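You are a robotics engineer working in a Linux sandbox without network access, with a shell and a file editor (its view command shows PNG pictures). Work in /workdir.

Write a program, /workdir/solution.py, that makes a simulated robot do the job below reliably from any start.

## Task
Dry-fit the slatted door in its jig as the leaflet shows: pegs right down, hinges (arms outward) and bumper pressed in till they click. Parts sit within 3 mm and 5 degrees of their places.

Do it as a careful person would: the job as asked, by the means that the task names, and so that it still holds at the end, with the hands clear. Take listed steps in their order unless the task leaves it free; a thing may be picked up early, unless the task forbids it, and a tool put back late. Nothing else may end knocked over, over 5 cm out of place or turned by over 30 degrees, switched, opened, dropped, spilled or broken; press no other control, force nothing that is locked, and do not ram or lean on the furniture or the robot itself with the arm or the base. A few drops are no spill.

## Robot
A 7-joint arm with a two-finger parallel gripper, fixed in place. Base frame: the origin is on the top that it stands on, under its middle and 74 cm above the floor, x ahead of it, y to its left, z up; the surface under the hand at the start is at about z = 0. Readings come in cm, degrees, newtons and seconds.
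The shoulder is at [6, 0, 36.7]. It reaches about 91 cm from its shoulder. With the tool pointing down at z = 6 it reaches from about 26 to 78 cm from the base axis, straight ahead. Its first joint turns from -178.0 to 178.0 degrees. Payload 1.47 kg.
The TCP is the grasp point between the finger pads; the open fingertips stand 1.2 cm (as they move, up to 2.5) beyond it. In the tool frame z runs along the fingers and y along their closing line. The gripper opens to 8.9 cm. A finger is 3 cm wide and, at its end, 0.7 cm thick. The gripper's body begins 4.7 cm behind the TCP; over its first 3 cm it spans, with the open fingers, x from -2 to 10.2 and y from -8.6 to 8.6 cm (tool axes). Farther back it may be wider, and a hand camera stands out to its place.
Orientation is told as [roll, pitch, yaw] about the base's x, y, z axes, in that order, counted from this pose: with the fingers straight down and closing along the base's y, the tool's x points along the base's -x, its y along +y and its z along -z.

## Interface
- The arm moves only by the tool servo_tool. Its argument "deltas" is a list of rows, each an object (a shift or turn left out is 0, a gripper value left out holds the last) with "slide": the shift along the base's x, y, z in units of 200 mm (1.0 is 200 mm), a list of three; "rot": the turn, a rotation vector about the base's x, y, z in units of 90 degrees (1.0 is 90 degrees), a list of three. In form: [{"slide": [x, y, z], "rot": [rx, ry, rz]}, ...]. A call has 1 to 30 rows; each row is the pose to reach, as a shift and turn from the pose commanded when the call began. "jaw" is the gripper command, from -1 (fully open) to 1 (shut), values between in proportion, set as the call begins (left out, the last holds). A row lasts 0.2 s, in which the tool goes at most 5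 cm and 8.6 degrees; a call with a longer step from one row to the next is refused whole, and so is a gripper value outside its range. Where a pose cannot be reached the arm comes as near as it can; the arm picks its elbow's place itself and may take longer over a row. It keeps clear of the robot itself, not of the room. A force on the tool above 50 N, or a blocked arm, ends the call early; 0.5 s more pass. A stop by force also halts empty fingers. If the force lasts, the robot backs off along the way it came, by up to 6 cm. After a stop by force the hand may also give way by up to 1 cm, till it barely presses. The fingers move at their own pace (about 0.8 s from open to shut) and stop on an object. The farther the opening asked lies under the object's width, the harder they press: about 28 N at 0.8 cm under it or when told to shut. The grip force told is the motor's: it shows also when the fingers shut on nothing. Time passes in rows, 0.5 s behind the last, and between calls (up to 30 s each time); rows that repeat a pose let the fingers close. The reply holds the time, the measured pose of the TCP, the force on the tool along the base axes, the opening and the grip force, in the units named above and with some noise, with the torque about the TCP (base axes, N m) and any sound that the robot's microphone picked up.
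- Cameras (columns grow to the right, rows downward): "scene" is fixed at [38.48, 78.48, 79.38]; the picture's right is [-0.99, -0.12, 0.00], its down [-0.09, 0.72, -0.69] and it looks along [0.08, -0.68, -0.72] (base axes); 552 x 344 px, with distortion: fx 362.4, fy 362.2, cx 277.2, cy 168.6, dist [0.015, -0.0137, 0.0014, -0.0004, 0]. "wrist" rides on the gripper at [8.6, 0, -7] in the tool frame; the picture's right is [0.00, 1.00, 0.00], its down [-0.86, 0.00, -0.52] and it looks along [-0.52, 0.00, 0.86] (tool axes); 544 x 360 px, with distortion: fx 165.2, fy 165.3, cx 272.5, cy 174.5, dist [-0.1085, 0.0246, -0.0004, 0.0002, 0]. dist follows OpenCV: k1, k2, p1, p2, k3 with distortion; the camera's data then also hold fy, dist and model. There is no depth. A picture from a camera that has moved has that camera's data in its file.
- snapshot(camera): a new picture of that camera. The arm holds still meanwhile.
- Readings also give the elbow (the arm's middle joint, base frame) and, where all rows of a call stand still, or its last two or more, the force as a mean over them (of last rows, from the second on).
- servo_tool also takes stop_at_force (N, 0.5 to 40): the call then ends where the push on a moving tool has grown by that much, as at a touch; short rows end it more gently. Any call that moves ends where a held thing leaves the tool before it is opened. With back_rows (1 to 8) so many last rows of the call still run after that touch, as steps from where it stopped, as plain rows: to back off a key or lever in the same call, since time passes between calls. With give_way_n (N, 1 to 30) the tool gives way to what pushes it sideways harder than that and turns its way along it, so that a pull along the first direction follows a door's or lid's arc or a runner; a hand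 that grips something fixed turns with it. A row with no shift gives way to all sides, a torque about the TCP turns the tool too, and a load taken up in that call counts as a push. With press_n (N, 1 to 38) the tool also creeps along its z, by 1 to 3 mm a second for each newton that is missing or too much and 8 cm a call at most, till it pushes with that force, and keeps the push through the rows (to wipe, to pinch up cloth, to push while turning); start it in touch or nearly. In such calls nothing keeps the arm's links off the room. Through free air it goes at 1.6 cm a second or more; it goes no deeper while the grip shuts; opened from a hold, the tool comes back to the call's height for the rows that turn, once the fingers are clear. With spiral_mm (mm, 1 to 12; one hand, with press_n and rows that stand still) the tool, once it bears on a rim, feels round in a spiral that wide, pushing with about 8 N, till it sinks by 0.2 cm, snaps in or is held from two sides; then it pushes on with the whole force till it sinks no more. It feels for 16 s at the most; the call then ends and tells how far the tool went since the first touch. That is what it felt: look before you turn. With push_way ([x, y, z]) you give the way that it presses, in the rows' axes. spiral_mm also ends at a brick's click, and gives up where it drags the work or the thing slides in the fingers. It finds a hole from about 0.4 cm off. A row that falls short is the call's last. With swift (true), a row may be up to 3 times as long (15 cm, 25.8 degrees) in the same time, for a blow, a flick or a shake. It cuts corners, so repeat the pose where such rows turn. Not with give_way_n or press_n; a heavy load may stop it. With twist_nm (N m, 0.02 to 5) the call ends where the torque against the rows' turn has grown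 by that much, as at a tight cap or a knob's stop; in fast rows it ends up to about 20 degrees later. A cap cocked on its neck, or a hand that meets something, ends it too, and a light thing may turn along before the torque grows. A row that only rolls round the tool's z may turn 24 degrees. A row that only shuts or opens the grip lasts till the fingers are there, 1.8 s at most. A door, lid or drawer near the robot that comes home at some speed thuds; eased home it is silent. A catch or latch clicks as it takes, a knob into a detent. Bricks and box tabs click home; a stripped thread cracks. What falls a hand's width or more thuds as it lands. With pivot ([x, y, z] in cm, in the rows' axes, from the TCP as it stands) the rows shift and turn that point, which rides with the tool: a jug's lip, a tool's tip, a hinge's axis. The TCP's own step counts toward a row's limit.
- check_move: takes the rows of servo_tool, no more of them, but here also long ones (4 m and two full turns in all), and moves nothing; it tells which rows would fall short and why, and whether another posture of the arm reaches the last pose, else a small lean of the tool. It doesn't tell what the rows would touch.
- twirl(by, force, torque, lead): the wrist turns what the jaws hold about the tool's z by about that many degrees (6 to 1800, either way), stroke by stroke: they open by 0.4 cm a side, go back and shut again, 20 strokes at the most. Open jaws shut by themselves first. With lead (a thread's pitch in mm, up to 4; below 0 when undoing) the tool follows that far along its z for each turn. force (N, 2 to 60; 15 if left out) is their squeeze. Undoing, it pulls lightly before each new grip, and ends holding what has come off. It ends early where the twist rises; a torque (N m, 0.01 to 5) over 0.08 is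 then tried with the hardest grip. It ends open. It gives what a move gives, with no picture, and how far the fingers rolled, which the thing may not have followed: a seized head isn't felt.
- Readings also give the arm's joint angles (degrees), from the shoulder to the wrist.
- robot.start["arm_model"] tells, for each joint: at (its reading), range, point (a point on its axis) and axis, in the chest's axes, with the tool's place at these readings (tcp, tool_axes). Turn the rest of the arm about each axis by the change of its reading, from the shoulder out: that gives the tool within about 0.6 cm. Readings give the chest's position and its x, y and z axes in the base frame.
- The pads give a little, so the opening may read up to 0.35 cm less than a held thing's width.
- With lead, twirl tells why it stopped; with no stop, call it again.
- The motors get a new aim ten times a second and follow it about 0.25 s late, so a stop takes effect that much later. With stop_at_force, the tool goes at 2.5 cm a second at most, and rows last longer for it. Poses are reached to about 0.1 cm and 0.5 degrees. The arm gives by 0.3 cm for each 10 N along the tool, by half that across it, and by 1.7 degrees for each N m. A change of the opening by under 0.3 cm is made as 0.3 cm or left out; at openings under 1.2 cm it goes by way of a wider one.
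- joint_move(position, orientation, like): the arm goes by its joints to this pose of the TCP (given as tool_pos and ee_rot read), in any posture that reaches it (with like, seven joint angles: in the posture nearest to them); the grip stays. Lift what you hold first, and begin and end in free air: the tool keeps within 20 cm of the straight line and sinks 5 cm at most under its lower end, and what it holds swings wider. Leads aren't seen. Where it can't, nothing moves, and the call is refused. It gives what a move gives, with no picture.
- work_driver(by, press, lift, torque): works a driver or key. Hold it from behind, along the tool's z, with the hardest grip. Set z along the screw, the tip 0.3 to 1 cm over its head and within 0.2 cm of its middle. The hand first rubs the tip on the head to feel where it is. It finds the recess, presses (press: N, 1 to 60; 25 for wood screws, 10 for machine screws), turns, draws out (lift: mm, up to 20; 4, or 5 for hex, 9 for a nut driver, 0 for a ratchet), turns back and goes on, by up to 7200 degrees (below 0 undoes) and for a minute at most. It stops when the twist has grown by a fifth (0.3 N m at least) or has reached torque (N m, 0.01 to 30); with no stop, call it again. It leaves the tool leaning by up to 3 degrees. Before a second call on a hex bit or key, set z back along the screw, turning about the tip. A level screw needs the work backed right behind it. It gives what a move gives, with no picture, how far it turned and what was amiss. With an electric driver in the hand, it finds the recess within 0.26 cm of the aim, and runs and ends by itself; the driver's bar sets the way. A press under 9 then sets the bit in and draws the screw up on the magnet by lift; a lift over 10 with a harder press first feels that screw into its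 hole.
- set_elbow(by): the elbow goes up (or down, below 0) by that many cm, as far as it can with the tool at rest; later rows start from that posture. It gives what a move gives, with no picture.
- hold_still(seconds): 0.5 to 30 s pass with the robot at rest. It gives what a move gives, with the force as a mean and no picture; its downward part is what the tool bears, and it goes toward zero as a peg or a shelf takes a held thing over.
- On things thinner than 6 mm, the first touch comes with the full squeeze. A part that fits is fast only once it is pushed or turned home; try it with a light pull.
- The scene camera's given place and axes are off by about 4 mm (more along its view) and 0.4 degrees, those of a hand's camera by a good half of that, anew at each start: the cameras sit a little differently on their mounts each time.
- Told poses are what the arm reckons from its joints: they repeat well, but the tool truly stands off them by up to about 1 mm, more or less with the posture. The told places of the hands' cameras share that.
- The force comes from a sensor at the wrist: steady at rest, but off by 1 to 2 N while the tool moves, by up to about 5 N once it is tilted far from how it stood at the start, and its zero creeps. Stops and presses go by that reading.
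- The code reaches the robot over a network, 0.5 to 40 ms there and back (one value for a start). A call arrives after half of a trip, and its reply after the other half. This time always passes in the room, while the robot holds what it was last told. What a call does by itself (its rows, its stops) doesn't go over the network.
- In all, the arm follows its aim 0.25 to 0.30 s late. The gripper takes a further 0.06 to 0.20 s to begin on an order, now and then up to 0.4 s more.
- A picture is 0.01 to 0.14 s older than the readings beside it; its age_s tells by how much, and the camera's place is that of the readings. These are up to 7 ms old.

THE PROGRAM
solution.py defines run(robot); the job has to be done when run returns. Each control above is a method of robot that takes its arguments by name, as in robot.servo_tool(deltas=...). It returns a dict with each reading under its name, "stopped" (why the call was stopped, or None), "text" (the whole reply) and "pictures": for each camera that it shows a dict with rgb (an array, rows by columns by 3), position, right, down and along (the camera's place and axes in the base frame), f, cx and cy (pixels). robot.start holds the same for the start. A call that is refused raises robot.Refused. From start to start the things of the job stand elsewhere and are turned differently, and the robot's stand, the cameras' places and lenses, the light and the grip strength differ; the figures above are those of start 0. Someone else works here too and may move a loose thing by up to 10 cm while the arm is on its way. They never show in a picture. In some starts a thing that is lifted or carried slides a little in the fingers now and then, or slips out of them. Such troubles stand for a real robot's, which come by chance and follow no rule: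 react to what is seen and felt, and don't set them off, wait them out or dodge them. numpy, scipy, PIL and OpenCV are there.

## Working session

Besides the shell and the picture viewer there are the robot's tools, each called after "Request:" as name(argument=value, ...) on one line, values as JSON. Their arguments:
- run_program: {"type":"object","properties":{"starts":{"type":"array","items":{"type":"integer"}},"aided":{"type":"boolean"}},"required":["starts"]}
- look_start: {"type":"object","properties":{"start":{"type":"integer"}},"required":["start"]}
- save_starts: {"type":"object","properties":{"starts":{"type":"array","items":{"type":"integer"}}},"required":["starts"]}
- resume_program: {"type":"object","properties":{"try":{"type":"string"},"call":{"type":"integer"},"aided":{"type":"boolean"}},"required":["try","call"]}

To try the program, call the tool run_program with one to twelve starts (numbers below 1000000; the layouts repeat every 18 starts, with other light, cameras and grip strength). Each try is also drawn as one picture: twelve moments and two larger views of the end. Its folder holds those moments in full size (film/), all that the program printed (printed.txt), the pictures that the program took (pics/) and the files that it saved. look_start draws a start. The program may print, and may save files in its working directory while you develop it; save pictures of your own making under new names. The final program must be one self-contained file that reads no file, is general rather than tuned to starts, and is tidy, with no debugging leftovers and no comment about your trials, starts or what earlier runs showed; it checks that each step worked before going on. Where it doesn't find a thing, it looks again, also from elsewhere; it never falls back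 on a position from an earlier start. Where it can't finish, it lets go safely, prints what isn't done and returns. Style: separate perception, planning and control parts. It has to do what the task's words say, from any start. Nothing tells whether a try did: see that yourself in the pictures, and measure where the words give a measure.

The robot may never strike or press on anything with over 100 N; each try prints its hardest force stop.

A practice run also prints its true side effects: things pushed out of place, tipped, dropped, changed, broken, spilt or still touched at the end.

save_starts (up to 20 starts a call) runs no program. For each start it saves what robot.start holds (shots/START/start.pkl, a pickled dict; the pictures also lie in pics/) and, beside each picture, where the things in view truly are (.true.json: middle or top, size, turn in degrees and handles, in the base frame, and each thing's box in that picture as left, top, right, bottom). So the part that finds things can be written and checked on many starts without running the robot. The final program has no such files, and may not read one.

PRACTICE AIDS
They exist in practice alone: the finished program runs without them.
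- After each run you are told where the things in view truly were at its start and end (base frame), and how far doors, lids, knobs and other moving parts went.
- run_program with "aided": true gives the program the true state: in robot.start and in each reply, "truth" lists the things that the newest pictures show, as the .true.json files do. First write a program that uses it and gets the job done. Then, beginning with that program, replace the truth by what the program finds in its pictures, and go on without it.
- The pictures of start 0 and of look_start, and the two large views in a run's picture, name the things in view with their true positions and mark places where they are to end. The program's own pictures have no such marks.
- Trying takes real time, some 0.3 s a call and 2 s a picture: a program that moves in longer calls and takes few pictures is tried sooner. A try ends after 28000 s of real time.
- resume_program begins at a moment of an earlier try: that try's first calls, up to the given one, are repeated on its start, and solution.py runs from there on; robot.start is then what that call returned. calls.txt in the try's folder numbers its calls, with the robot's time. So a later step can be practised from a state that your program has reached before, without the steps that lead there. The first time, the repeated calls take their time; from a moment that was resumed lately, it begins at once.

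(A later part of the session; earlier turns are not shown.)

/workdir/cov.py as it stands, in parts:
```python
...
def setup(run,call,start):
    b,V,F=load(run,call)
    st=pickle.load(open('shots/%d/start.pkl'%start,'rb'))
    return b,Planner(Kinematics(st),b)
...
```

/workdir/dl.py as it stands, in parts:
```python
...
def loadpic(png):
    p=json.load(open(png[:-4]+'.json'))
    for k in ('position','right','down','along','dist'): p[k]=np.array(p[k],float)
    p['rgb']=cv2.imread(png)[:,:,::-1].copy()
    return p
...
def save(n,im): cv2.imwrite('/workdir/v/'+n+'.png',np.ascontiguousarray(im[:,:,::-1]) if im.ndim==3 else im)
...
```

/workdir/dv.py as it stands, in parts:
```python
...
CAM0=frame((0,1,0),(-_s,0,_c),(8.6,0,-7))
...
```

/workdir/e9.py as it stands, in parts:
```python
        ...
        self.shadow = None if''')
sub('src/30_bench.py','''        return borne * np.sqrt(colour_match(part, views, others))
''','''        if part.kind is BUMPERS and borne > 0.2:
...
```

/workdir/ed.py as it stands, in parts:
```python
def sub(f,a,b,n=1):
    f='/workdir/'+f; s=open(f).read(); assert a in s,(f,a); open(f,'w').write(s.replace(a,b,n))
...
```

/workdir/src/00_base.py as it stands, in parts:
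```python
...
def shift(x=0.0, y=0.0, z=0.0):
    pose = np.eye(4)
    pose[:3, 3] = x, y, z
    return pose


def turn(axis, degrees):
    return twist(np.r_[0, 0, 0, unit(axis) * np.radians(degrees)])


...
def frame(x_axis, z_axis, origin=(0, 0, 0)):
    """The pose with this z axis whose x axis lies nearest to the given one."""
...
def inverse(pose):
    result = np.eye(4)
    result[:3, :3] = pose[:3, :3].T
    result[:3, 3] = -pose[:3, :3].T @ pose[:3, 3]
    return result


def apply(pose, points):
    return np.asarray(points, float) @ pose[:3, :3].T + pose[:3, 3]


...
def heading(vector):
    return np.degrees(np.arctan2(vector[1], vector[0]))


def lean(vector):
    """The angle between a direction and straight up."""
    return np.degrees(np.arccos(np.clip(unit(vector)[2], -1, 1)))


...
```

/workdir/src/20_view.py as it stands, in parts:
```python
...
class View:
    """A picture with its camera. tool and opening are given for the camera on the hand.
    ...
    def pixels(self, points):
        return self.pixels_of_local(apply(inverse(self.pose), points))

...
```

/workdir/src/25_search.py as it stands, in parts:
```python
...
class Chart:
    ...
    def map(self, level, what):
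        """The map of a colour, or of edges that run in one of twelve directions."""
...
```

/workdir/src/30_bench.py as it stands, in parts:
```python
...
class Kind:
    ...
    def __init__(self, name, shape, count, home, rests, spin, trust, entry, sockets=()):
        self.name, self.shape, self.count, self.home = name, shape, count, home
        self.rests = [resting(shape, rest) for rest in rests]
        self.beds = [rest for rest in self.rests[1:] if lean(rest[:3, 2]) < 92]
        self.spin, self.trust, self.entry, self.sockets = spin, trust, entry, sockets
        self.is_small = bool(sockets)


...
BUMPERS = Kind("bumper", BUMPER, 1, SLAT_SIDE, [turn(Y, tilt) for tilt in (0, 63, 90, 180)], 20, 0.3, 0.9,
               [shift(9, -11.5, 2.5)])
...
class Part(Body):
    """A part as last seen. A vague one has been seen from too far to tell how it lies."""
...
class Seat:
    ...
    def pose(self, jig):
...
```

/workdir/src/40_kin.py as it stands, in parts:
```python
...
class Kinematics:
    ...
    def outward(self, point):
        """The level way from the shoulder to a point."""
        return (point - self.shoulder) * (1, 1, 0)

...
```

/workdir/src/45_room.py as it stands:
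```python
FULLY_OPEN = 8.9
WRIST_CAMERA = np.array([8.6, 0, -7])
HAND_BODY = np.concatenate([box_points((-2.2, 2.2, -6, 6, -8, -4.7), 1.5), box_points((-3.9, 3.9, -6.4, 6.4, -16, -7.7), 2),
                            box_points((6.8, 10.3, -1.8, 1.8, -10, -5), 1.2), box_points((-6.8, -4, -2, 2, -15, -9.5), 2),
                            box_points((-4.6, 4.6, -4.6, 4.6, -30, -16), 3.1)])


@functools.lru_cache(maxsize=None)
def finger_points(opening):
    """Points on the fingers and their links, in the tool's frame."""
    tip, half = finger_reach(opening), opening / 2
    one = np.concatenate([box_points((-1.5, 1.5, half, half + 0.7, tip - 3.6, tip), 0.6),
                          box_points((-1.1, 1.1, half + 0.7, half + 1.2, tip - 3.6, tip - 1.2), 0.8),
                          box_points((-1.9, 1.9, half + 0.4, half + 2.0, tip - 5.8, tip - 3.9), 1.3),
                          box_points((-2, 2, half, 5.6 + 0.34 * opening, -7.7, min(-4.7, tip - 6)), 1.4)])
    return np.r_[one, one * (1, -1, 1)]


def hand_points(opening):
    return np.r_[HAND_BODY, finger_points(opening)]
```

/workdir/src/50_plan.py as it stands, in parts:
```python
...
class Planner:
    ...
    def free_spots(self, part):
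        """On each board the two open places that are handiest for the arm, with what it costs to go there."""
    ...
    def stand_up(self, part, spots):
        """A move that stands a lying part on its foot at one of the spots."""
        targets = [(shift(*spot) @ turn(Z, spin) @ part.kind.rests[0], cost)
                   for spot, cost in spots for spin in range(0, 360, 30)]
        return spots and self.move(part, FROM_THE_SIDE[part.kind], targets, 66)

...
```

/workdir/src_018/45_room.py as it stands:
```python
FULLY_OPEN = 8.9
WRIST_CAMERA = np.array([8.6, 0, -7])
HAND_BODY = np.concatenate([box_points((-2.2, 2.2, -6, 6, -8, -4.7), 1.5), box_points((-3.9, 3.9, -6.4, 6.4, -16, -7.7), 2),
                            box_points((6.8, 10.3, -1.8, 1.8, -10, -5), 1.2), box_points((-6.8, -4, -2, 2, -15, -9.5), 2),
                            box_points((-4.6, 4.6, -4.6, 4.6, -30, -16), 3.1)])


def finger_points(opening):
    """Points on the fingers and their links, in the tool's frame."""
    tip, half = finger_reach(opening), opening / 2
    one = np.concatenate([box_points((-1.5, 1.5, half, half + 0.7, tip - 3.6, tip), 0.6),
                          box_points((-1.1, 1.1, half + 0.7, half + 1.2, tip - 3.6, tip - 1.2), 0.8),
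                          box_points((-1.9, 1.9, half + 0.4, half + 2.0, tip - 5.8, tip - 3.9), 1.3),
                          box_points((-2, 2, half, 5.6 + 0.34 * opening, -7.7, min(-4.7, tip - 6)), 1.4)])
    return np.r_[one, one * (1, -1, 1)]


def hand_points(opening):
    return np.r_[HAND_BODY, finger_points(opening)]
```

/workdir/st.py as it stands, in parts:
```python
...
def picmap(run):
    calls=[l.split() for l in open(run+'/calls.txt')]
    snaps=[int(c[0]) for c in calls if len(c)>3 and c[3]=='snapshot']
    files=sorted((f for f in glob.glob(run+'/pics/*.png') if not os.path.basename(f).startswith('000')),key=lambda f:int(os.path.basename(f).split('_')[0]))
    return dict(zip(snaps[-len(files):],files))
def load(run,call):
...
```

```bash
cd /workdir; ls runs/028_start69/pics | wc -l; ls runs/028_start69/pics | grep png | tr '\n' ' ' | cut -c1-1500; sed -n 200,206p runs/028_start69/calls.txt | cut -c1-200; cat st.py; cat dv.py | head -40
```

```text
302
000_scene.png 000_wrist.png 002_scene.png 006_wrist.png 008_wrist.png 011_wrist.png 013_wrist.png 016_wrist.png 018_wrist.png 021_wrist.png 023_wrist.png 026_wrist.png 029_wrist.png 031_wrist.png 033_wrist.png 036_wrist.png 041_wrist.png 048_wrist.png 055_wrist.png 060_wrist.png 067_wrist.png 074_wrist.png 078_wrist.png 084_wrist.png 093_wrist.png 096_wrist.png 099_wrist.png 101_wrist.png 113_wrist.png 115_wrist.png 119_wrist.png 125_wrist.png 131_wrist.png 135_wrist.png 142_wrist.png 159_wrist.png 166_wrist.png 183_wrist.png 191_wrist.png 210_wrist.png 228_wrist.png 230_wrist.png 232_wrist.png 237_wrist.png 243_wrist.png 246_wrist.png 248_wrist.png 253_wrist.png 258_wrist.png 260_wrist.png 262_wrist.png 267_wrist.png 272_wrist.png 274_wrist.png 277_wrist.png 281_wrist.png 287_wrist.png 289_wrist.png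 291_wrist.png 296_wrist.png 301_wrist.png 303_wrist.png 305_wrist.png 310_wrist.png 315_wrist.png 317_wrist.png 319_wrist.png 324_wrist.png 329_wrist.png 331_wrist.png 333_wrist.png 338_wrist.png 343_wrist.png 345_wrist.png 347_wrist.png 352_wrist.png 357_wrist.png 359_wrist.png 361_wrist.png 366_wrist.png 371_wrist.png 373_wrist.png 375_wrist.png 380_wrist.png 385_wrist.png 387_wrist.png 389_wrist.png 393_wrist.png 399_wrist.png 401_wrist.png 403_wrist.png 407_wrist.png 413_wrist.png 415_wrist.png 417_wrist.png 421_wrist.png 426_wrist.png 428_wrist.png 431_wrist.png 435_wrist.png 440_wrist.png 442_wrist.png 444_wrist.png 449_wrist.png 454_wrist.png 456_wrist.png 458_wrist.png 46
200 379.1 s servo_tool
201 380.6 s servo_tool
202 380.6 s snapshot
203 386.2 s servo_tool
204 387.3 s servo_tool
205 388.4 s servo_tool
206 390.1 s servo_tool
from dv import *
def log(*a): print(*a)
def brief(bench, parts): return ' '.join('%.2f(%.1f,%.1f,%.1f T%.0f)' % (c.score, *apply(inverse(bench.jig.pose), c.middle), lean(c.pose[:3, 2])) for c in parts)
def picmap(run):
    calls=[l.split() for l in open(run+'/calls.txt')]
    snaps=[int(c[0]) for c in calls if len(c)>3 and c[3]=='snapshot']
    files=sorted((f for f in glob.glob(run+'/pics/*.png') if not os.path.basename(f).startswith('000')),key=lambda f:int(os.path.basename(f).split('_')[0]))
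    return dict(zip(snaps[-len(files):],files))
def load(run,call):
    run=glob.glob('/workdir/runs/%s*'%run)[0]; pm=picmap(run)
    s=pickle.load(open(run+'/s%04d.pkl'%call,'rb'))
    m=Mount(); m.pose,m.grey=s['mount'],s['grey']
    b=Bench(); b.jig=Body(JIG,s['jig']); b.origin=s['jig']; b.boards=[Body(SLAT_BOARD if k else FRAME_BOARD,p) for k,p in s['boards']]
    K={k.name:k for k in KINDS}
    for n,p,seat,lev in s['parts']:
        q=Part(K[n],p); q.is_level=lev; b.parts.append(q)
        if seat is not None: q.seat=b.seats[seat]; q.seat.part=q
    focus=[next((q for q in b.parts if np.allclose(q.pose,p)),None) or Part(K[n],p) for n,p in s['focus']]
    V=[]
    for v in s['views']:
        w=View(loadpic(pm[v['call']]),m,v['tool'],v['opening']); w.drift=v['drift']; V.append(w)
    return b,V,focus
def rel(b,p): return ps(inverse(b.jig.pose)@(p.pose if hasattr(p,'pose') else p))
import glob,json,os,pickle,time,sys
import dl
from dl import save,loadpic
_src=''.join(open(f).read() for f in sorted(glob.glob('/workdir/src/*.py')))
exec(compile(_src,'src','exec'))
_s,_c=np.sin(np.radians(31.1)),np.cos(np.radians(31.1))
CAM0=frame((0,1,0),(-_s,0,_c),(8.6,0,-7))
def mkview(f,mount,opening=8.9):
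    p=loadpic(f)
    if 'scene' in f: return View(p,mount)
    told=frame(p['right'],p['along'],p['position'])
    return View(p,mount,told@inverse(CAM0),opening)
def flat(x,y,z,yaw): return shift(x,y,z)@turn(Z,yaw)
def draw(view,bodies,others=(),s=3,box=None,flip=True,gam=0.8,cols=None):
    im=cv2.resize((255*(view.rgb/255.)**gam).astype(np.uint8),None,fx=s,fy=s,interpolation=cv2.INTER_CUBIC)
    for k,b in enumerate(bodies):
        _,px,_n,_t=view.outline(b,list(bodies)+list(others))
        for u in ((px+.5)*s-.5).round().astype(int): im[u[1]:u[1]+2,u[0]:u[0]+2]=(cols[k] if cols else (0,255,0))
    if box is not None:
        c=view.pixels(np.array(box[0]))*s; h=int(box[1]*s)
        im=cv2.getRectSubPix(im,(2*h,2*h),tuple(np.clip(c,0,np.array(im.shape[1::-1])).round()))
    return im[::-1,::-1] if flip else im
def tile(ims,n):
    ims=list(ims)
    while len(ims)%n: ims.append(ims[0]*0)
    return np.vstack([np.hstack(ims[i:i+n]) for i in range(0,len(ims),n)])
def ps(p): return '[%.2f %.2f %.2f | %.2f %.2f %.2f]'%(*p[:3,3],*Rotation.from_matrix(p[:3,:3]).as_euler('xyz',degrees=True))
def offs(items,sym=(1,),nmin=25):
    G={}
    for b,Vs,B in items:
      for v in Vs:
        pr=measure_edges(v,b,B,3)
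        if pr is None: continue
        e,J,_=edge_errors(v,b,pr); J=J[:,:3]@b.pose[:3,:3]
        d,idx=cKDTree(b.shape.points).query(pr[0])
        for dd,i,ee,j,w in zip(d,idx,e,J,pr[3]):
            a=b.shape.along[i]; p=b.shape.points[i]
            if w<0.3 or dd>1e-6 or np.abs(a).max()<0.9999 or abs(b.shape.out[i]).max()>0.99: continue
            ax=np.abs(a).argmax(); o=[k for k in range(3) if k!=ax]
            sg=np.array([np.sign(p[k]) if k in sym else 1 for k in o])
```

```bash
cd /workdir; cat > t70.py <<'E'
from st import *
run='/workdir/runs/028_start69'; pm=picmap(run)
print(pm.get(202),pm.get(216))
b,V,f=load('028_start69',212)
p=loadpic(pm[216]); told=frame(p['right'],p['along'],p['position'])
v=View(p,V[0].mount if hasattr(V[0],'mount') else None,told@inverse(CAM0),0.0)
im=cv2.resize((255*(v.rgb/255.)**.6).astype(np.uint8),None,fx=5,fy=5,interpolation=cv2.INTER_CUBIC)
pts=finger_points(0); pts=pts[(pts[:,0]>1.0)]
for u in ((v.pixels(apply(v.tool,pts))+.5)*5-.5).round().astype(int): cv2.circle(im,tuple(map(int,u)),2,(0,255,0),-1)
c=(v.pixels(apply(v.tool,(1.5,0,1)))*5).round()
im=cv2.getRectSubPix(im,(900,800),tuple(c))
save('a',im)
E
python3 t70.py
```

```text
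/workdir/runs/028_start69/pics/237_wrist.png /workdir/runs/028_start69/pics/253_wrist.png
```

View /workdir/v/a.png

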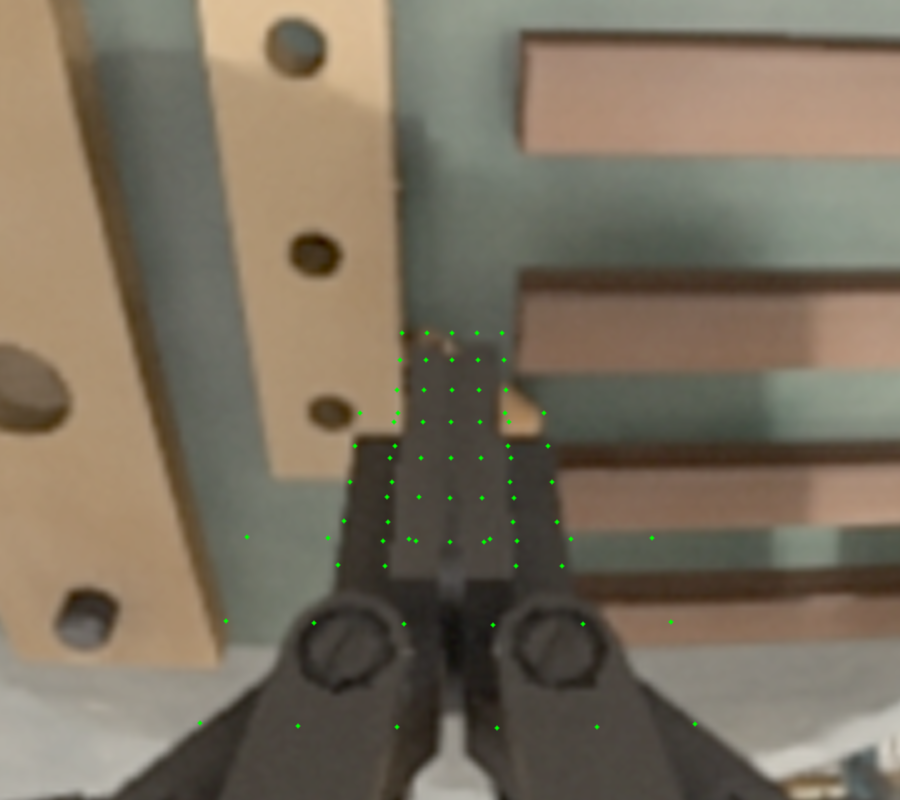

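```bash
cd /workdir; awk '$1==321 || $1==414 || $1<=35' runs/028_start77/log.txt | grep -i "hinge \|bumper" | cut -c1-200; awk '$1>=734 && $1<=880' runs/028_start63/log.txt | cut -c1-190; python3 - <<'E'
import cv2,numpy as np
r='/workdir/runs/'
ims=[cv2.imread(r+f) for f in ['028_start77/s0355_peg.jpg','028_start63/s0833_bumper.jpg','028_start63/s0877_bumper.jpg']]
cv2.imwrite('/workdir/v/a.png',np.vstack(ims))
E
```

```text
32 stock hinge stile 0.77(-28.5,2.1,2.2 T1) 0.00(-20.5,2.0,2.2 T1) 0.00(-28.4,6.3,2.1 T1) 0.00(-28.5,-2.1,2.2 T1) 0.00(-20.5,-2.2,2.1 T2) 0.00(-20.4,6.1,2.2 T2)
32 stock bumper stile 0.60(-20.5,2.0,2.2 T1) 0.31(-20.4,6.1,2.2 T2) 0.28(-20.5,-2.2,2.1 T2) 0.24(-20.6,-6.4,2.2 T2) 0.16(-36.0,3.6,2.1 T2) 0.00(-44.7,0.9,1.9 T6)
32 stock hinge 0.27(18.3,-18.8,1.9 T84) 0.23(54.7,8.1,2.2 T107) 0.21(55.1,3.3,2.0 T109) 0.16(16.6,-14.7,1.9 T108) 0.15(52.9,-23.6,1.9 T111) 0.15(19.7,-16.9,4.2 T1)
32 stock bumper 0.37(39.9,-16.1,1.9 T64) 0.13(20.1,-20.3,0.7 T66) 0.13(53.3,11.7,0.9 T61) 0.07(19.5,-15.9,2.0 T60) 0.06(19.0,-16.7,0.8 T61)
32    hinge stile 0.77(-28.5,2.1,2.1 T0)
32    bumper stile 0.60(-20.5,2.0,2.2 T1)
32    hinge 0.49(31.7,-11.6,4.5 T0)
32    bumper 
32 MOVE hinge stile 0.63 [-28.48 2.13 4.38 | 180.0 -0.0 89.1]
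35 last look hinge stile 0.79 moved 0.03 0.1
321 stock hinge 0.29(19.3,-18.5,2.0 T79) 0.23(16.5,-22.0,2.0 T98) 0.20(17.5,-16.9,4.2 T1) 0.14(16.8,-14.9,2.0 T100) 0.14(37.5,18.6,2.0 T80) 0.13(22.0,-20.5,2.0 T102)
321 stock bumper 0.25(39.9,-16.3,1.1 T5) 0.14(16.8,15.4,2.0 T67) 0.11(40.0,-15.4,1.9 T61) 0.10(20.2,-19.9,0.5 T59) 0.07(20.1,-15.9,2.0 T72) 0.04(17.7,-19.8,0.8 T92)
321    hinge stile 0.79(-9.6,-0.0,2.9 T0)
321    bumper stile 0.78(9.5,-0.0,2.9 T0)
321    hinge 0.41(31.7,-11.6,4.5 T0)
321    bumper 
414 stock hinge 0.26(20.1,-19.2,2.1 T80) 0.17(17.2,-20.2,1.7 T99) 0.16(54.7,-24.2,1.9 T95) 0.14(52.2,-23.8,2.1 T106) 0.10(33.7,18.6,2.1 T97) 0.09(30.1,18.5,2.0 T81)
414 stock bumper 0.21(40.2,-16.5,1.7 T68) 0.14(28.8,18.9,0.9 T64) 0.09(32.2,18.8,0.9 T66) 0.08(21.1,-20.6,0.9 T64) 0.05(20.4,-19.1,1.0 T56) 0.05(18.5,-20.7,0.7 T91)
414    hinge stile 0.79(-9.6,-0.0,2.9 T0)
414    bumper stile 0.78(9.5,-0.0,2.9 T0)
414    hinge 0.46(31.7,-11.6,4.5 T0)
414    bumper 
734 inspect bumper 0.66(-30.8,-1.8,2.0 T90) 0.66(-30.8,-1.8,1.9 T88) 0.29(-30.9,-2.4,2.0 T45)
734 TURN bumper 2.69 [-30.90 -2.53 4.43 | -179.9 15.0 77.9] [-30.35 8.94 4.61 | -179.8 41.9 73.3]
737 last look bumper 1.14 moved 0.05 0.1
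740 gripped 1.51 of 1.56 [-0.42  0.32 -0.16] off 0.03 0.10
745 in hand 0.53 [-0.05 0.03 -0.01 | 0.0 0.1 0.0] drift 0.02 0.02 jig 0.35
748   lowered True [0.02 0.02 0.11 | -0.3 -0.2 -0.2] [-0.2  0.8  0.3] [-0.1, -0.01, -0.09]
753 no swing None None
760 inspect bumper 0.64(-30.4,8.1,2.3 T92) 0.64(-30.4,8.1,2.3 T92) 0.54(-30.4,8.1,1.8 T39)
760 TURN bumper 2.44 [-30.64 7.29 4.60 | -179.9 12.8 72.3] [-30.38 8.84 4.50 | -179.8 41.9 73.3]
764 last look bumper 1.15 moved 0.24 0.2
767 gripped 1.57 of 1.56 [-0.32  0.14 -0.25] off 0.04 0.09
772 in hand 0.55 [-0.06 0.04 -0.01 | 0.0 0.1 0.0] drift 0.03 0.02 jig 0.33
774   lowered True [0.06 0.02 0.05 | 0.1 -0.0 0.1] [-0.2  0.4  0.2] [-0.08, -0.04, -0.03]
779 no swing None None
786 inspect bumper 0.52(-30.8,8.1,2.2 T68) 0.34(-31.1,7.8,2.1 T178) 0.31(-31.0,8.2,2.0 T61)
786 TURN bumper 2.60 [-31.42 6.83 4.11 | 179.9 3.0 -113.2] [-29.29 8.16 4.40 | 179.8 -60.1 165.2]
789 last look bumper 0.90 moved 0.09 0.1
793 gripped 1.57 of 1.56 [-0.34  0.37  0.13] off 0.11 0.29
798   slid? 0.34 0.38 [-0.60 -0.00 0.02 | 0.0 6.0 0.0]
798 in hand 0.34 [0.03 0.01 0.01 | 0.0 -0.1 0.0] drift 0.00 0.00 jig 0.00
800   lowered True [-0.10 0.01 0.12 | -0.1 0.3 0.0] [-0.4  0.6  0.9] [0.01, 0.02, 0.02]
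812 inspect bumper 0.57(-31.5,8.8,2.1 T91) 0.24(-31.4,8.9,2.3 T67) 0.22(-32.2,9.0,1.9 T75)
812 TURN bumper 2.53 [-32.86 9.16 4.13 | -179.9 0.0 -17.5] [-30.69 8.54 4.63 | -179.9 27.1 -16.7]
815 last look bumper 1.16 moved 0.05 1.4
818 gripped 1.57 of 1.56 [-0.19  0.85  0.08] off 0.09 0.18
821 in hand 0.54 [-0.05 -0.00 -0.01 | 0.0 -0.0 -0.0] drift 0.00 0.00 jig 0.00
823   lowered True [-0.01 -0.03 -0.04 | 0.2 -0.1 0.2] [-0.3  0.2  0.7] [0.0, -0.03, 0.03]
833 inspect bumper 0.54(-30.6,9.2,2.0 T91) 0.37(-31.0,9.2,1.8 T168) 0.27(-30.9,9.2,2.1 T57)
833 TURN bumper 2.52 [-31.92 9.52 4.13 | -179.9 -0.0 -16.1] [-30.69 8.54 4.63 | -179.9 27.1 -16.7]
837 last look bumper 1.10 moved 0.07 0.4
840 gripped 1.51 of 1.56 [-0.19  0.52  0.16] off 0.03 0.12
843 in hand 0.50 [-0.05 0.01 -0.01 | -0.0 -0.0 -0.0] drift 0.00 0.00 jig 0.00
845   lowered True [-0.01 -0.07 -0.07 | 0.2 0.2 0.1] [-0.3  0.2  0.3] [-0.02, -0.02, 0.02]
855 inspect bumper 0.52(-30.9,8.7,1.9 T78) 0.19(-30.9,8.9,1.9 T94) 0.19(-31.5,8.7,1.9 T71)
855 TURN bumper 2.52 [-32.16 9.01 4.13 | -179.9 -0.0 -15.8] [-30.69 8.54 4.63 | -179.9 27.1 -16.7]
859 last look bumper 1.20 moved 0.13 1.2
862 gripped 1.51 of 1.56 [-0.12  0.67 -0.16] off 0.07 0.23
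865 in hand 0.53 [-0.03 0.01 -0.01 | 0.0 -0.0 -0.0] drift 0.00 0.00 jig 0.00
867   lowered True [0.01 -0.01 -0.08 | 0.2 0.0 0.0] [-0.3  0.6  0.6] [-0.06, 0.03, 0.0]
877 inspect bumper 0.55(-30.7,8.7,2.0 T75) 0.26(-30.9,8.8,2.0 T56) 0.17(-30.9,8.5,1.9 T98)
877 TURN bumper 2.52 [-32.05 9.04 4.13 | -179.9 -0.0 -13.4] [-30.69 8.54 4.63 | -179.9 27.1 -16.7]
```

View /workdir/v/a.png

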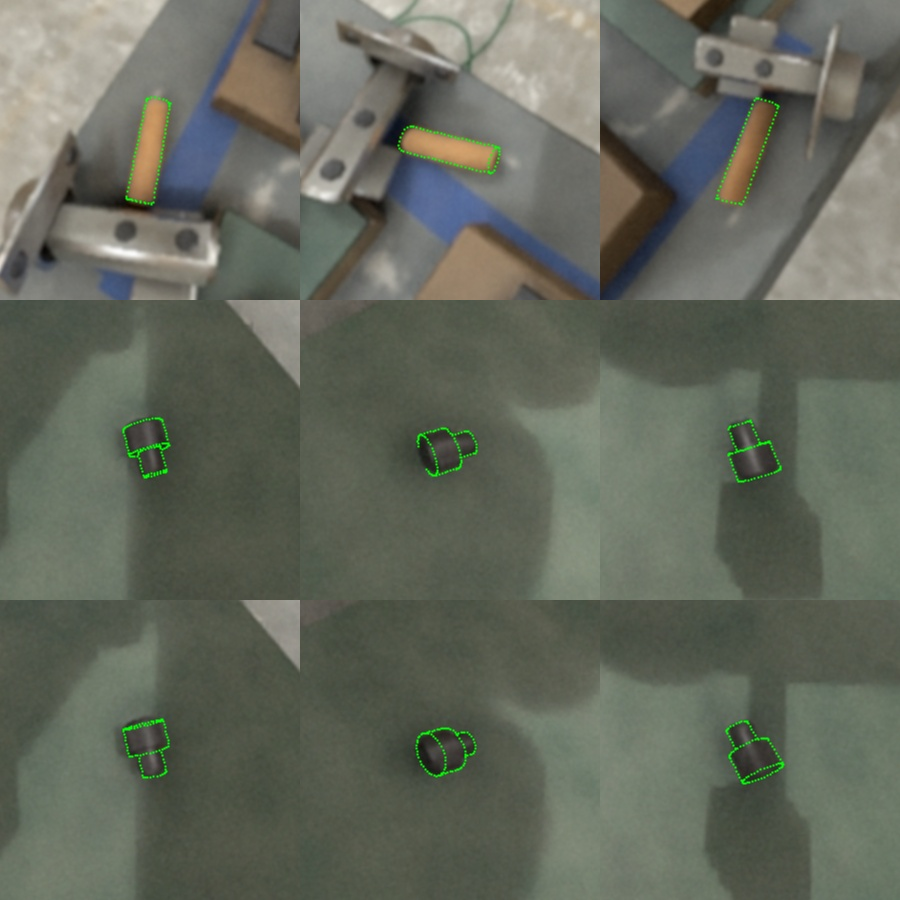

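```bash
cd /workdir; for d in runs/02[2-8]*; do l=$(grep -h "inspect bumper\|TURN bumper\|DONE 15" $d/log.txt 2>/dev/null | awk '{ if ($2=="inspect") printf "%s%s ", $4,$5; else if ($2=="TURN") printf "<%s %s|%s> ", $10,$11,$18; else printf "DONE "}' | cut -c1-600); [ -n "$l" ] && echo "$d $l"; done; python3 - <<'E'
import json,glob
for s in (2,4,5,7,13,16):
    f=glob.glob('/workdir/shots/%d/pics/*scene*.true.json'%s)[0]
    t=json.load(open(f))
    t=t if isinstance(t,list) else t.get('things',t)
    for x in t:
        if 'bumper' in json.dumps(x) and 'stile' not in json.dumps(x): print(s,json.dumps(x)[:260])
E
```

```text
runs/022_start20 0.49(39.4,-20.9,0.7T85) <-0.0 -109.2]|-117.6]> 0.44(36.8,1.5,2.0T89) 0.50(36.8,1.5,2.0T88) <-61.9 152.8]|134.9]> 0.73(36.9,1.9,2.1T1) 0.69(18.2,0.6,2.1T1) DONE 
runs/022_start34 stile0.79(-29.3,-0.6,2.0 
runs/024_start34 0.47(37.0,-20.9,0.8T92) 0.49(37.0,-20.8,0.7T85) <-55.1 -13.5]|90.1]> 0.58(36.9,5.8,2.1T1) DONE 
runs/025_start23 0.17(50.7,-22.4,0.5T20) 0.38(39.9,-16.0,2.0T83) <-8.0 -84.9]|148.3]> 0.35(-30.7,11.0,1.8T111) <-8.7 140.6]|-76.7]> 0.29(-31.3,11.0,1.8T5) 0.14(50.9,-22.6,0.8T2) 0.31(28.3,17.4,0.7T99) 0.35(-31.4,10.5,1.7T92) <0.0 -152.5]|58.3]> 0.37(-31.2,10.5,2.0T97) <0.0 -154.5]|58.3]> 0.34(-30.7,11.0,2.1T94) <-0.0 57.8]|58.3]> 0.40(-30.4,10.7,1.7T15) 
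runs/025_start31 0.51(37.0,-15.4,1.9T90) <-34.5 -60.3]|-51.6]> 0.53(-31.4,-9.4,2.1T88) <-61.9 128.0]|90.2]> 0.64(-45.0,-9.7,2.2T2) DONE 
runs/026_start21 DONE 
runs/026_start22 0.62(39.9,-15.7,2.0T84) <-9.3 -80.1]|-162.6]> 0.61(36.7,1.8,2.0T86) <-59.8 -162.0]|135.0]> 0.10(33.2,-2.1,1.7T85) 0.15(35.4,-4.9,2.4T82) 0.49(36.3,-6.5,1.9T84) 0.57(36.3,-6.5,1.9T87) 0.53(36.3,-6.5,2.0T88) 0.64(36.3,-6.5,2.0T89) 0.58(36.3,-6.5,1.9T86) 0.49(36.3,-6.5,1.9T89) 
runs/026_start25 0.76(35.3,-18.0,1.2T177) 0.63(35.3,-18.0,1.0T172) 0.84(35.3,-17.9,1.2T174) 0.70(35.3,-18.0,1.1T174) 0.89(35.3,-18.1,1.2T177) 0.48(35.3,-18.1,0.6T174) 0.79(35.3,-18.0,1.0T173) 
runs/026_start41 0.50(39.8,-16.1,2.0T86) <4.0 -84.3]|103.1]> 0.08(38.2,-16.3,0.7T91) 0.12(25.6,-15.9,1.6T165) 0.15(49.8,-22.6,0.7T177) 0.24(28.8,16.7,0.9T29) 0.18(15.5,14.2,0.5T86) 0.18(13.0,-14.1,3.1T112) 0.10(-56.0,-8.7,0.6T25) 0.15(-17.0,-3.1,1.1T23) 0.16(-16.7,-13.2,1.1T70) 0.16(28.4,17.1,0.8T154) 0.16(14.6,-15.6,0.5T91) 0.16(6.3,6.2,3.5T14) 0.15(-14.0,-13.9,2.1T90) 0.17(26.0,18.9,0.7T56) 0.17(29.3,18.3,0.6T37) 0.18(12.1,14.4,2.9T96) 0.18(4.5,-1.8,3.2T8) 0.16(6.2,-5.6,3.7T10) 0.13(4.9,-1.7,3.9T40) 0.15(-3.4,-6.4,3.7T10) 0.13(-14.9,-10.4,2.4T97) 0.15(-16.9,-6.5,1.9T9) 0.14(-14.8,-11.0,1.9T26) 0.11(-14.7,-8.
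runs/027_start38 0.60(39.4,-20.9,0.8T91) <-0.1 -109.1]|-72.5]> 0.58(36.8,2.0,2.0T91) <-0.1 -72.7]|-72.5]> 0.59(37.0,1.8,1.9T92) <-62.1 -163.2]|135.1]> 1.06(36.8,1.9,2.1T2) 0.29(31.9,-11.9,2.2T174) 0.28(17.2,-5.4,2.1T22) 0.30(31.8,-11.6,2.3T12) 0.51(31.6,-11.5,2.3T91) 0.56(31.6,-11.4,2.2T90) 0.48(31.6,-11.5,2.3T85) 0.15(5.7,-5.7,3.5T29) 0.34(31.5,-11.6,1.9T35) 0.55(31.6,-11.5,2.3T85) 0.48(31.6,-11.5,2.3T82) 0.51(31.7,-11.5,2.3T82) 
runs/027_start40 0.57(39.9,-15.6,1.8T86) <-10.8 -81.9]|-162.5]> 0.52(36.6,1.7,1.9T97) <-0.0 -73.0]|-72.5]> 0.60(37.0,1.9,1.9T93) <-0.0 -73.2]|-72.5]> 0.53(37.0,1.9,1.8T92) <-62.4 -163.4]|135.1]> 1.03(36.8,1.9,2.0T2) 0.06(42.8,10.6,0.8T90) 0.54(47.8,15.3,0.9T178) 0.62(47.7,15.2,1.0T179) <8.6 -90.1]|-27.4]> 0.55(36.3,2.3,1.9T78) <11.7 151.9]|-162.5]> 0.60(37.3,2.0,1.9T91) <-61.1 -163.0]|135.1]> 1.06(36.9,1.9,2.0T2) 0.64(39.8,9.4,1.9T61) <34.9 44.7]|-44.9]> 0.90(36.8,2.0,2.1T2) DONE 0.95(10.5,0.2,3.8T3) 
runs/027_start43 0.76(35.3,-18.4,1.0T176) <6.2 -89.6]|-98.0]> 0.56(-23.6,0.3,2.0T78) <-11.7 -104.8]|126.8]> 0.62(-23.9,-0.5,2.1T90) <-63.8 -55.5]|75.0]> 1.18(-23.6,-0.4,2.1T1) 0.66(29.8,6.5,1.8T62) <35.5 -166.6]|-75.1]> 0.99(37.1,2.0,2.0T1) 0.80(25.0,2.9,2.2T175) <5.4 44.9]|-98.0]> 0.70(-22.9,-0.2,2.0T83) <-0.1 176.3]|-151.9]> 0.59(-23.0,10.2,2.0T90) <-60.4 120.1]|45.0]> 0.84(-23.0,10.2,2.1T1) DONE 
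runs/028_start30 0.10(32.0,-7.9,2.1T46) 0.60(40.2,-5.2,2.0T90) 0.54(40.2,-5.2,2.0T73) <3.0 86.7]|-89.9]> 0.61(-19.7,-1.5,1.9T81) <-15.0 86.6]|121.3]> 0.09(-16.4,-4.3,1.9T17) 0.54(-22.7,-7.1,2.0T88) 0.67(-22.7,-7.1,1.9T88) <15.0 -160.8]|166.3]> 0.59(-20.0,0.5,1.9T80) <-0.0 -105.1]|-148.7]> 0.62(-19.6,-0.3,1.9T91) <-60.0 -58.4]|90.1]> 1.12(-19.6,-0.4,2.1T1) DONE 
runs/028_start35 0.83(27.7,9.5,2.4T178) <-0.0 -45.0]|-27.8]> 0.59(36.8,1.8,2.1T83) <-64.0 158.0]|135.2]> 0.86(37.0,1.6,2.3T2) DONE 
runs/028_start63 0.85(30.2,2.6,2.1T176) <-0.0 -90.0]|-99.2]> 0.66(-30.8,-1.8,2.0T90) <15.0 77.9]|73.3]> 0.64(-30.4,8.1,2.3T92) <12.8 72.3]|73.3]> 0.52(-30.8,8.1,2.2T68) <3.0 -113.2]|165.2]> 0.57(-31.5,8.8,2.1T91) <0.0 -17.5]|-16.7]> 0.54(-30.6,9.2,2.0T91) <-0.0 -16.1]|-16.7]> 0.52(-30.9,8.7,1.9T78) <-0.0 -15.8]|-16.7]> 0.55(-30.7,8.7,2.0T75) <-0.0 -13.4]|-16.7]> 0.55(-30.9,8.4,2.0T74) <-0.0 -12.2]|-16.7]> 0.54(-30.9,8.3,2.1T81) <-0.0 -11.3]|-16.7]> 0.57(-30.7,8.4,2.0T74) <-0.0 -16.3]|-16.7]> 0.57(-30.8,8.7,2.0T74) <-0.0 -16.8]|-16.7]> 0.52(-30.8,8.7,2.1T84) <-0.0 -14.4]|-16.7]> 0.60(-30.7,8.7,1.9T78) <-0.0 -16
5 {"name": "push-in bumper", "centre": [46.0, 15.8, 2.0], "size": [1.6, 1.6, 2.0], "yaw": 96.0, "tilt": 90, "foot_top_z": [1.0, 2.9]}
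```

```bash
cd /workdir; cat cov.py; cat t61.py | head -40; cat t63.py | head -40; cat ed.py; nproc
```

```text
from st import *
def setup(run,call,start):
    b,V,F=load(run,call)
    st=pickle.load(open('shots/%d/start.pkl'%start,'rb'))
    return b,Planner(Kinematics(st),b)
def sample(b,kind,rng,region,rest=None,roll_on=0.6):
    while True:
        x,y=rng.uniform(*region[:2]),rng.uniform(*region[2:])
        r=rest if rest is not None else kind.rests[-1 if kind is PEGS else rng.integers(1,3)]
        local=shift(x,y)@turn(Z,rng.uniform(0,360))@r
        h=b.ground(np.array([[x,y]]))[0]
        p=Part(kind,b.jig.pose@raised(local,h))
        room=lambda: b.room(apply(p.pose,p.shape.cloud)+0.1*Z,[p]).min()
        if room()<0.02 or room()>0.2: continue
        if rest is None and rng.random()<roll_on and kind.shape.is_round:
            d=unit(np.cross(p.pose[:3,2],Z))*0.05
            for _ in range(120):
                old=p.pose; p.pose=shift(*d)@old
                if room()<0.02 or b.ground(apply(inverse(b.jig.pose),p.middle)[None,:2])[0]!=h or apply(inverse(b.jig.pose),p.middle)[1]<-20: p.pose=old; break
        return p
def trial(b,pl,p):
    b.parts.append(p); t=time.time()
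    spots=pl.free_spots(p); m=pl.stand_up(p,spots); how='S'
    if not m: m=pl.lay_out(p,spots); how='L' if m else '-'
    if not m and hasattr(pl,'rake'):
        if pl.rake(p): how='R'
    b.parts.remove(p)
    return how,m,time.time()-t
if __name__=='__main__':
    run,call,start,kn,n=sys.argv[1],int(sys.argv[2]),int(sys.argv[3]),sys.argv[4],int(sys.argv[5])
    b,pl=setup(run,call,start); kind={k.name:k for k in KINDS}[kn]
    b.parts=[p for p in b.parts if p.seat or p.kind is not kind]
    rng=np.random.default_rng(1)
    for name,region,rest in [('slat side',(15,44,-20,15),None),('door',(-13,14,-19,17),None)]+([('head',(15,44,-20,15),kind.rests[3])] if kind is BUMPERS else []):
        o='';T=0;bad=[]
        for i in range(n):
            p=sample(b,kind,rng,region,rest); how,m,t=trial(b,pl,p); o+=how; T+=t
            if how=='-': bad.append('(%.1f,%.1f,%.1f h%.0f)'%(*apply(inverse(b.jig.pose),p.middle),heading((inverse(b.jig.pose)@p.pose)[:3,2])))
        print(name,o,'%.1fs'%(T/n),' '.join(bad[:8]),flush=True)
from cov import *
def takeable(pl,p):
    for g in sorted(FROM_THE_SIDE[p.kind],key=lambda g:g.cost):
        for s,c in pl.stances(p):
            if lean(-(s@g.entry)[:3,2])<70 and pl._tightness(s@g.entry,g,p,s) is not None: return True
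    return False
if __name__=='__main__':
  if sys.argv[1]=='b':
    b,pl=setup('026_start22',556,4); _,_,F=load('026_start22',556); p=F[0]; print(rel(b,p)); print(trial(b,pl,p)[::2])
    kind=BUMPERS
  else:
    f=[f for f in sorted(glob.glob('runs/026_start22/s*.pkl')) if pickle.load(open(f,'rb'))['name']=='done'][4]
    b,pl=setup('026_start22',int(f[-8:-4]),4); kind=PEGS
  rng=np.random.default_rng(2)
  for region in [(15,44,-20,15),(-13,14,-19,17)]:
    bad=[]
    for i in range(100):
        p=sample(b,kind,rng,region,None,0.8); b.parts.append(p)
        if not takeable(pl,p): bad.append('(%.1f,%.1f,%.1f h%.0f)'%(*apply(inverse(b.jig.pose),p.middle),heading((inverse(b.jig.pose)@p.pose)[:3,2])))
        b.parts.remove(p)
    print(kind.name,len(bad),' '.join(bad[:14]),flush=True)
from t61 import *
if sys.argv[1]=='b': b,pl=setup('026_start22',517,4); kind=BUMPERS; b.parts=[p for p in b.parts if p.seat]
else:
    f=[f for f in sorted(glob.glob('runs/026_start22/s*.pkl')) if pickle.load(open(f,'rb'))['name']=='done'][4]
    b,pl=setup('026_start22',int(f[-8:-4]),4); kind=PEGS
rng=np.random.default_rng(2)
for region in [(15,44,-20,15),(-13,14,-19,17)]:
    bad=[]
    for i in range(100):
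        p=sample(b,kind,rng,region,None,0.8); b.parts.append(p)
        if not takeable(pl,p):
            s='(%.0f,%.0f h%.0f)'%(*apply(inverse(b.jig.pose),p.middle)[:2],heading((inverse(b.jig.pose)@p.pose)[:3,2])); t=time.time(); r=pl.rake(p)
            if r: p.pose=shift(*(r[1]-0.7*unit(r[1])))@p.pose; s+='%s%.0f'%('+' if takeable(pl,p) else '~',np.linalg.norm(r[1]))
            else: s+='X'
            bad.append(s)
        b.parts.remove(p)
    print(kind.name,len(bad),' '.join(bad),'%.1fs'%(time.time()-t),flush=True)
def sub(f,a,b,n=1):
    f='/workdir/'+f; s=open(f).read(); assert a in s,(f,a); open(f,'w').write(s.replace(a,b,n))
def between(f,a,b,new):
    """replace from the start of a up to (not including) b"""
    f='/workdir/'+f; s=open(f).read(); i=s.index(a); j=s.index(b,i+1) if b else len(s); open(f,'w').write(s[:i]+new+s[j:])
2
```

```bash
cd /workdir; cp -r src src_028; python3 - <<'E'
from ed import *
sub('src/45_room.py','half + 1.2, tip - 3.6, tip - 1.2), 0.8)','half + 1.2, tip - 3.6, tip - 0.72), 0.8)')
sub('src/30_bench.py','if lean(rest[:3, 2]) < 92]','if 70 < lean(rest[:3, 2]) < 92]')
E
cat > t71.py <<'E'
from cov import *
b,pl=setup('028_start63',833,9)
b.parts=[p for p in b.parts if p.seat]
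p=Part(BUMPERS,b.jig.pose@shift(-30,8,1.2)@BUMPERS.rests[2]); b.parts.append(p)
spots=pl.free_spots(p)
for spot,c in spots:
    o=''; t=time.time()
    for off in range(-180,180,10):
        p.pose=shift(*spot)@turn(Z,heading(pl.kinematics.outward(spot))+off)@BUMPERS.rests[2]
        o+='S' if pl.stand_up(p,spots) else '.'
    print(apply(inverse(b.jig.pose),spot).round(1),'%.0f'%np.linalg.norm(pl.kinematics.outward(spot)),o,'%.1f'%(time.time()-t),flush=True)
E
python3 t71.py
```

```text
[37.   1.8  1.2] 40 .......................SSSS......... 28.1
[23.   5.4  1.2] 36 .................................... 27.8
[-30.5   8.5   1.3] 68 ............................SSS..... 17.7
[-30.5  -2.3   1.3] 74 S..SSSS.......................SSSSS. 16.3
```

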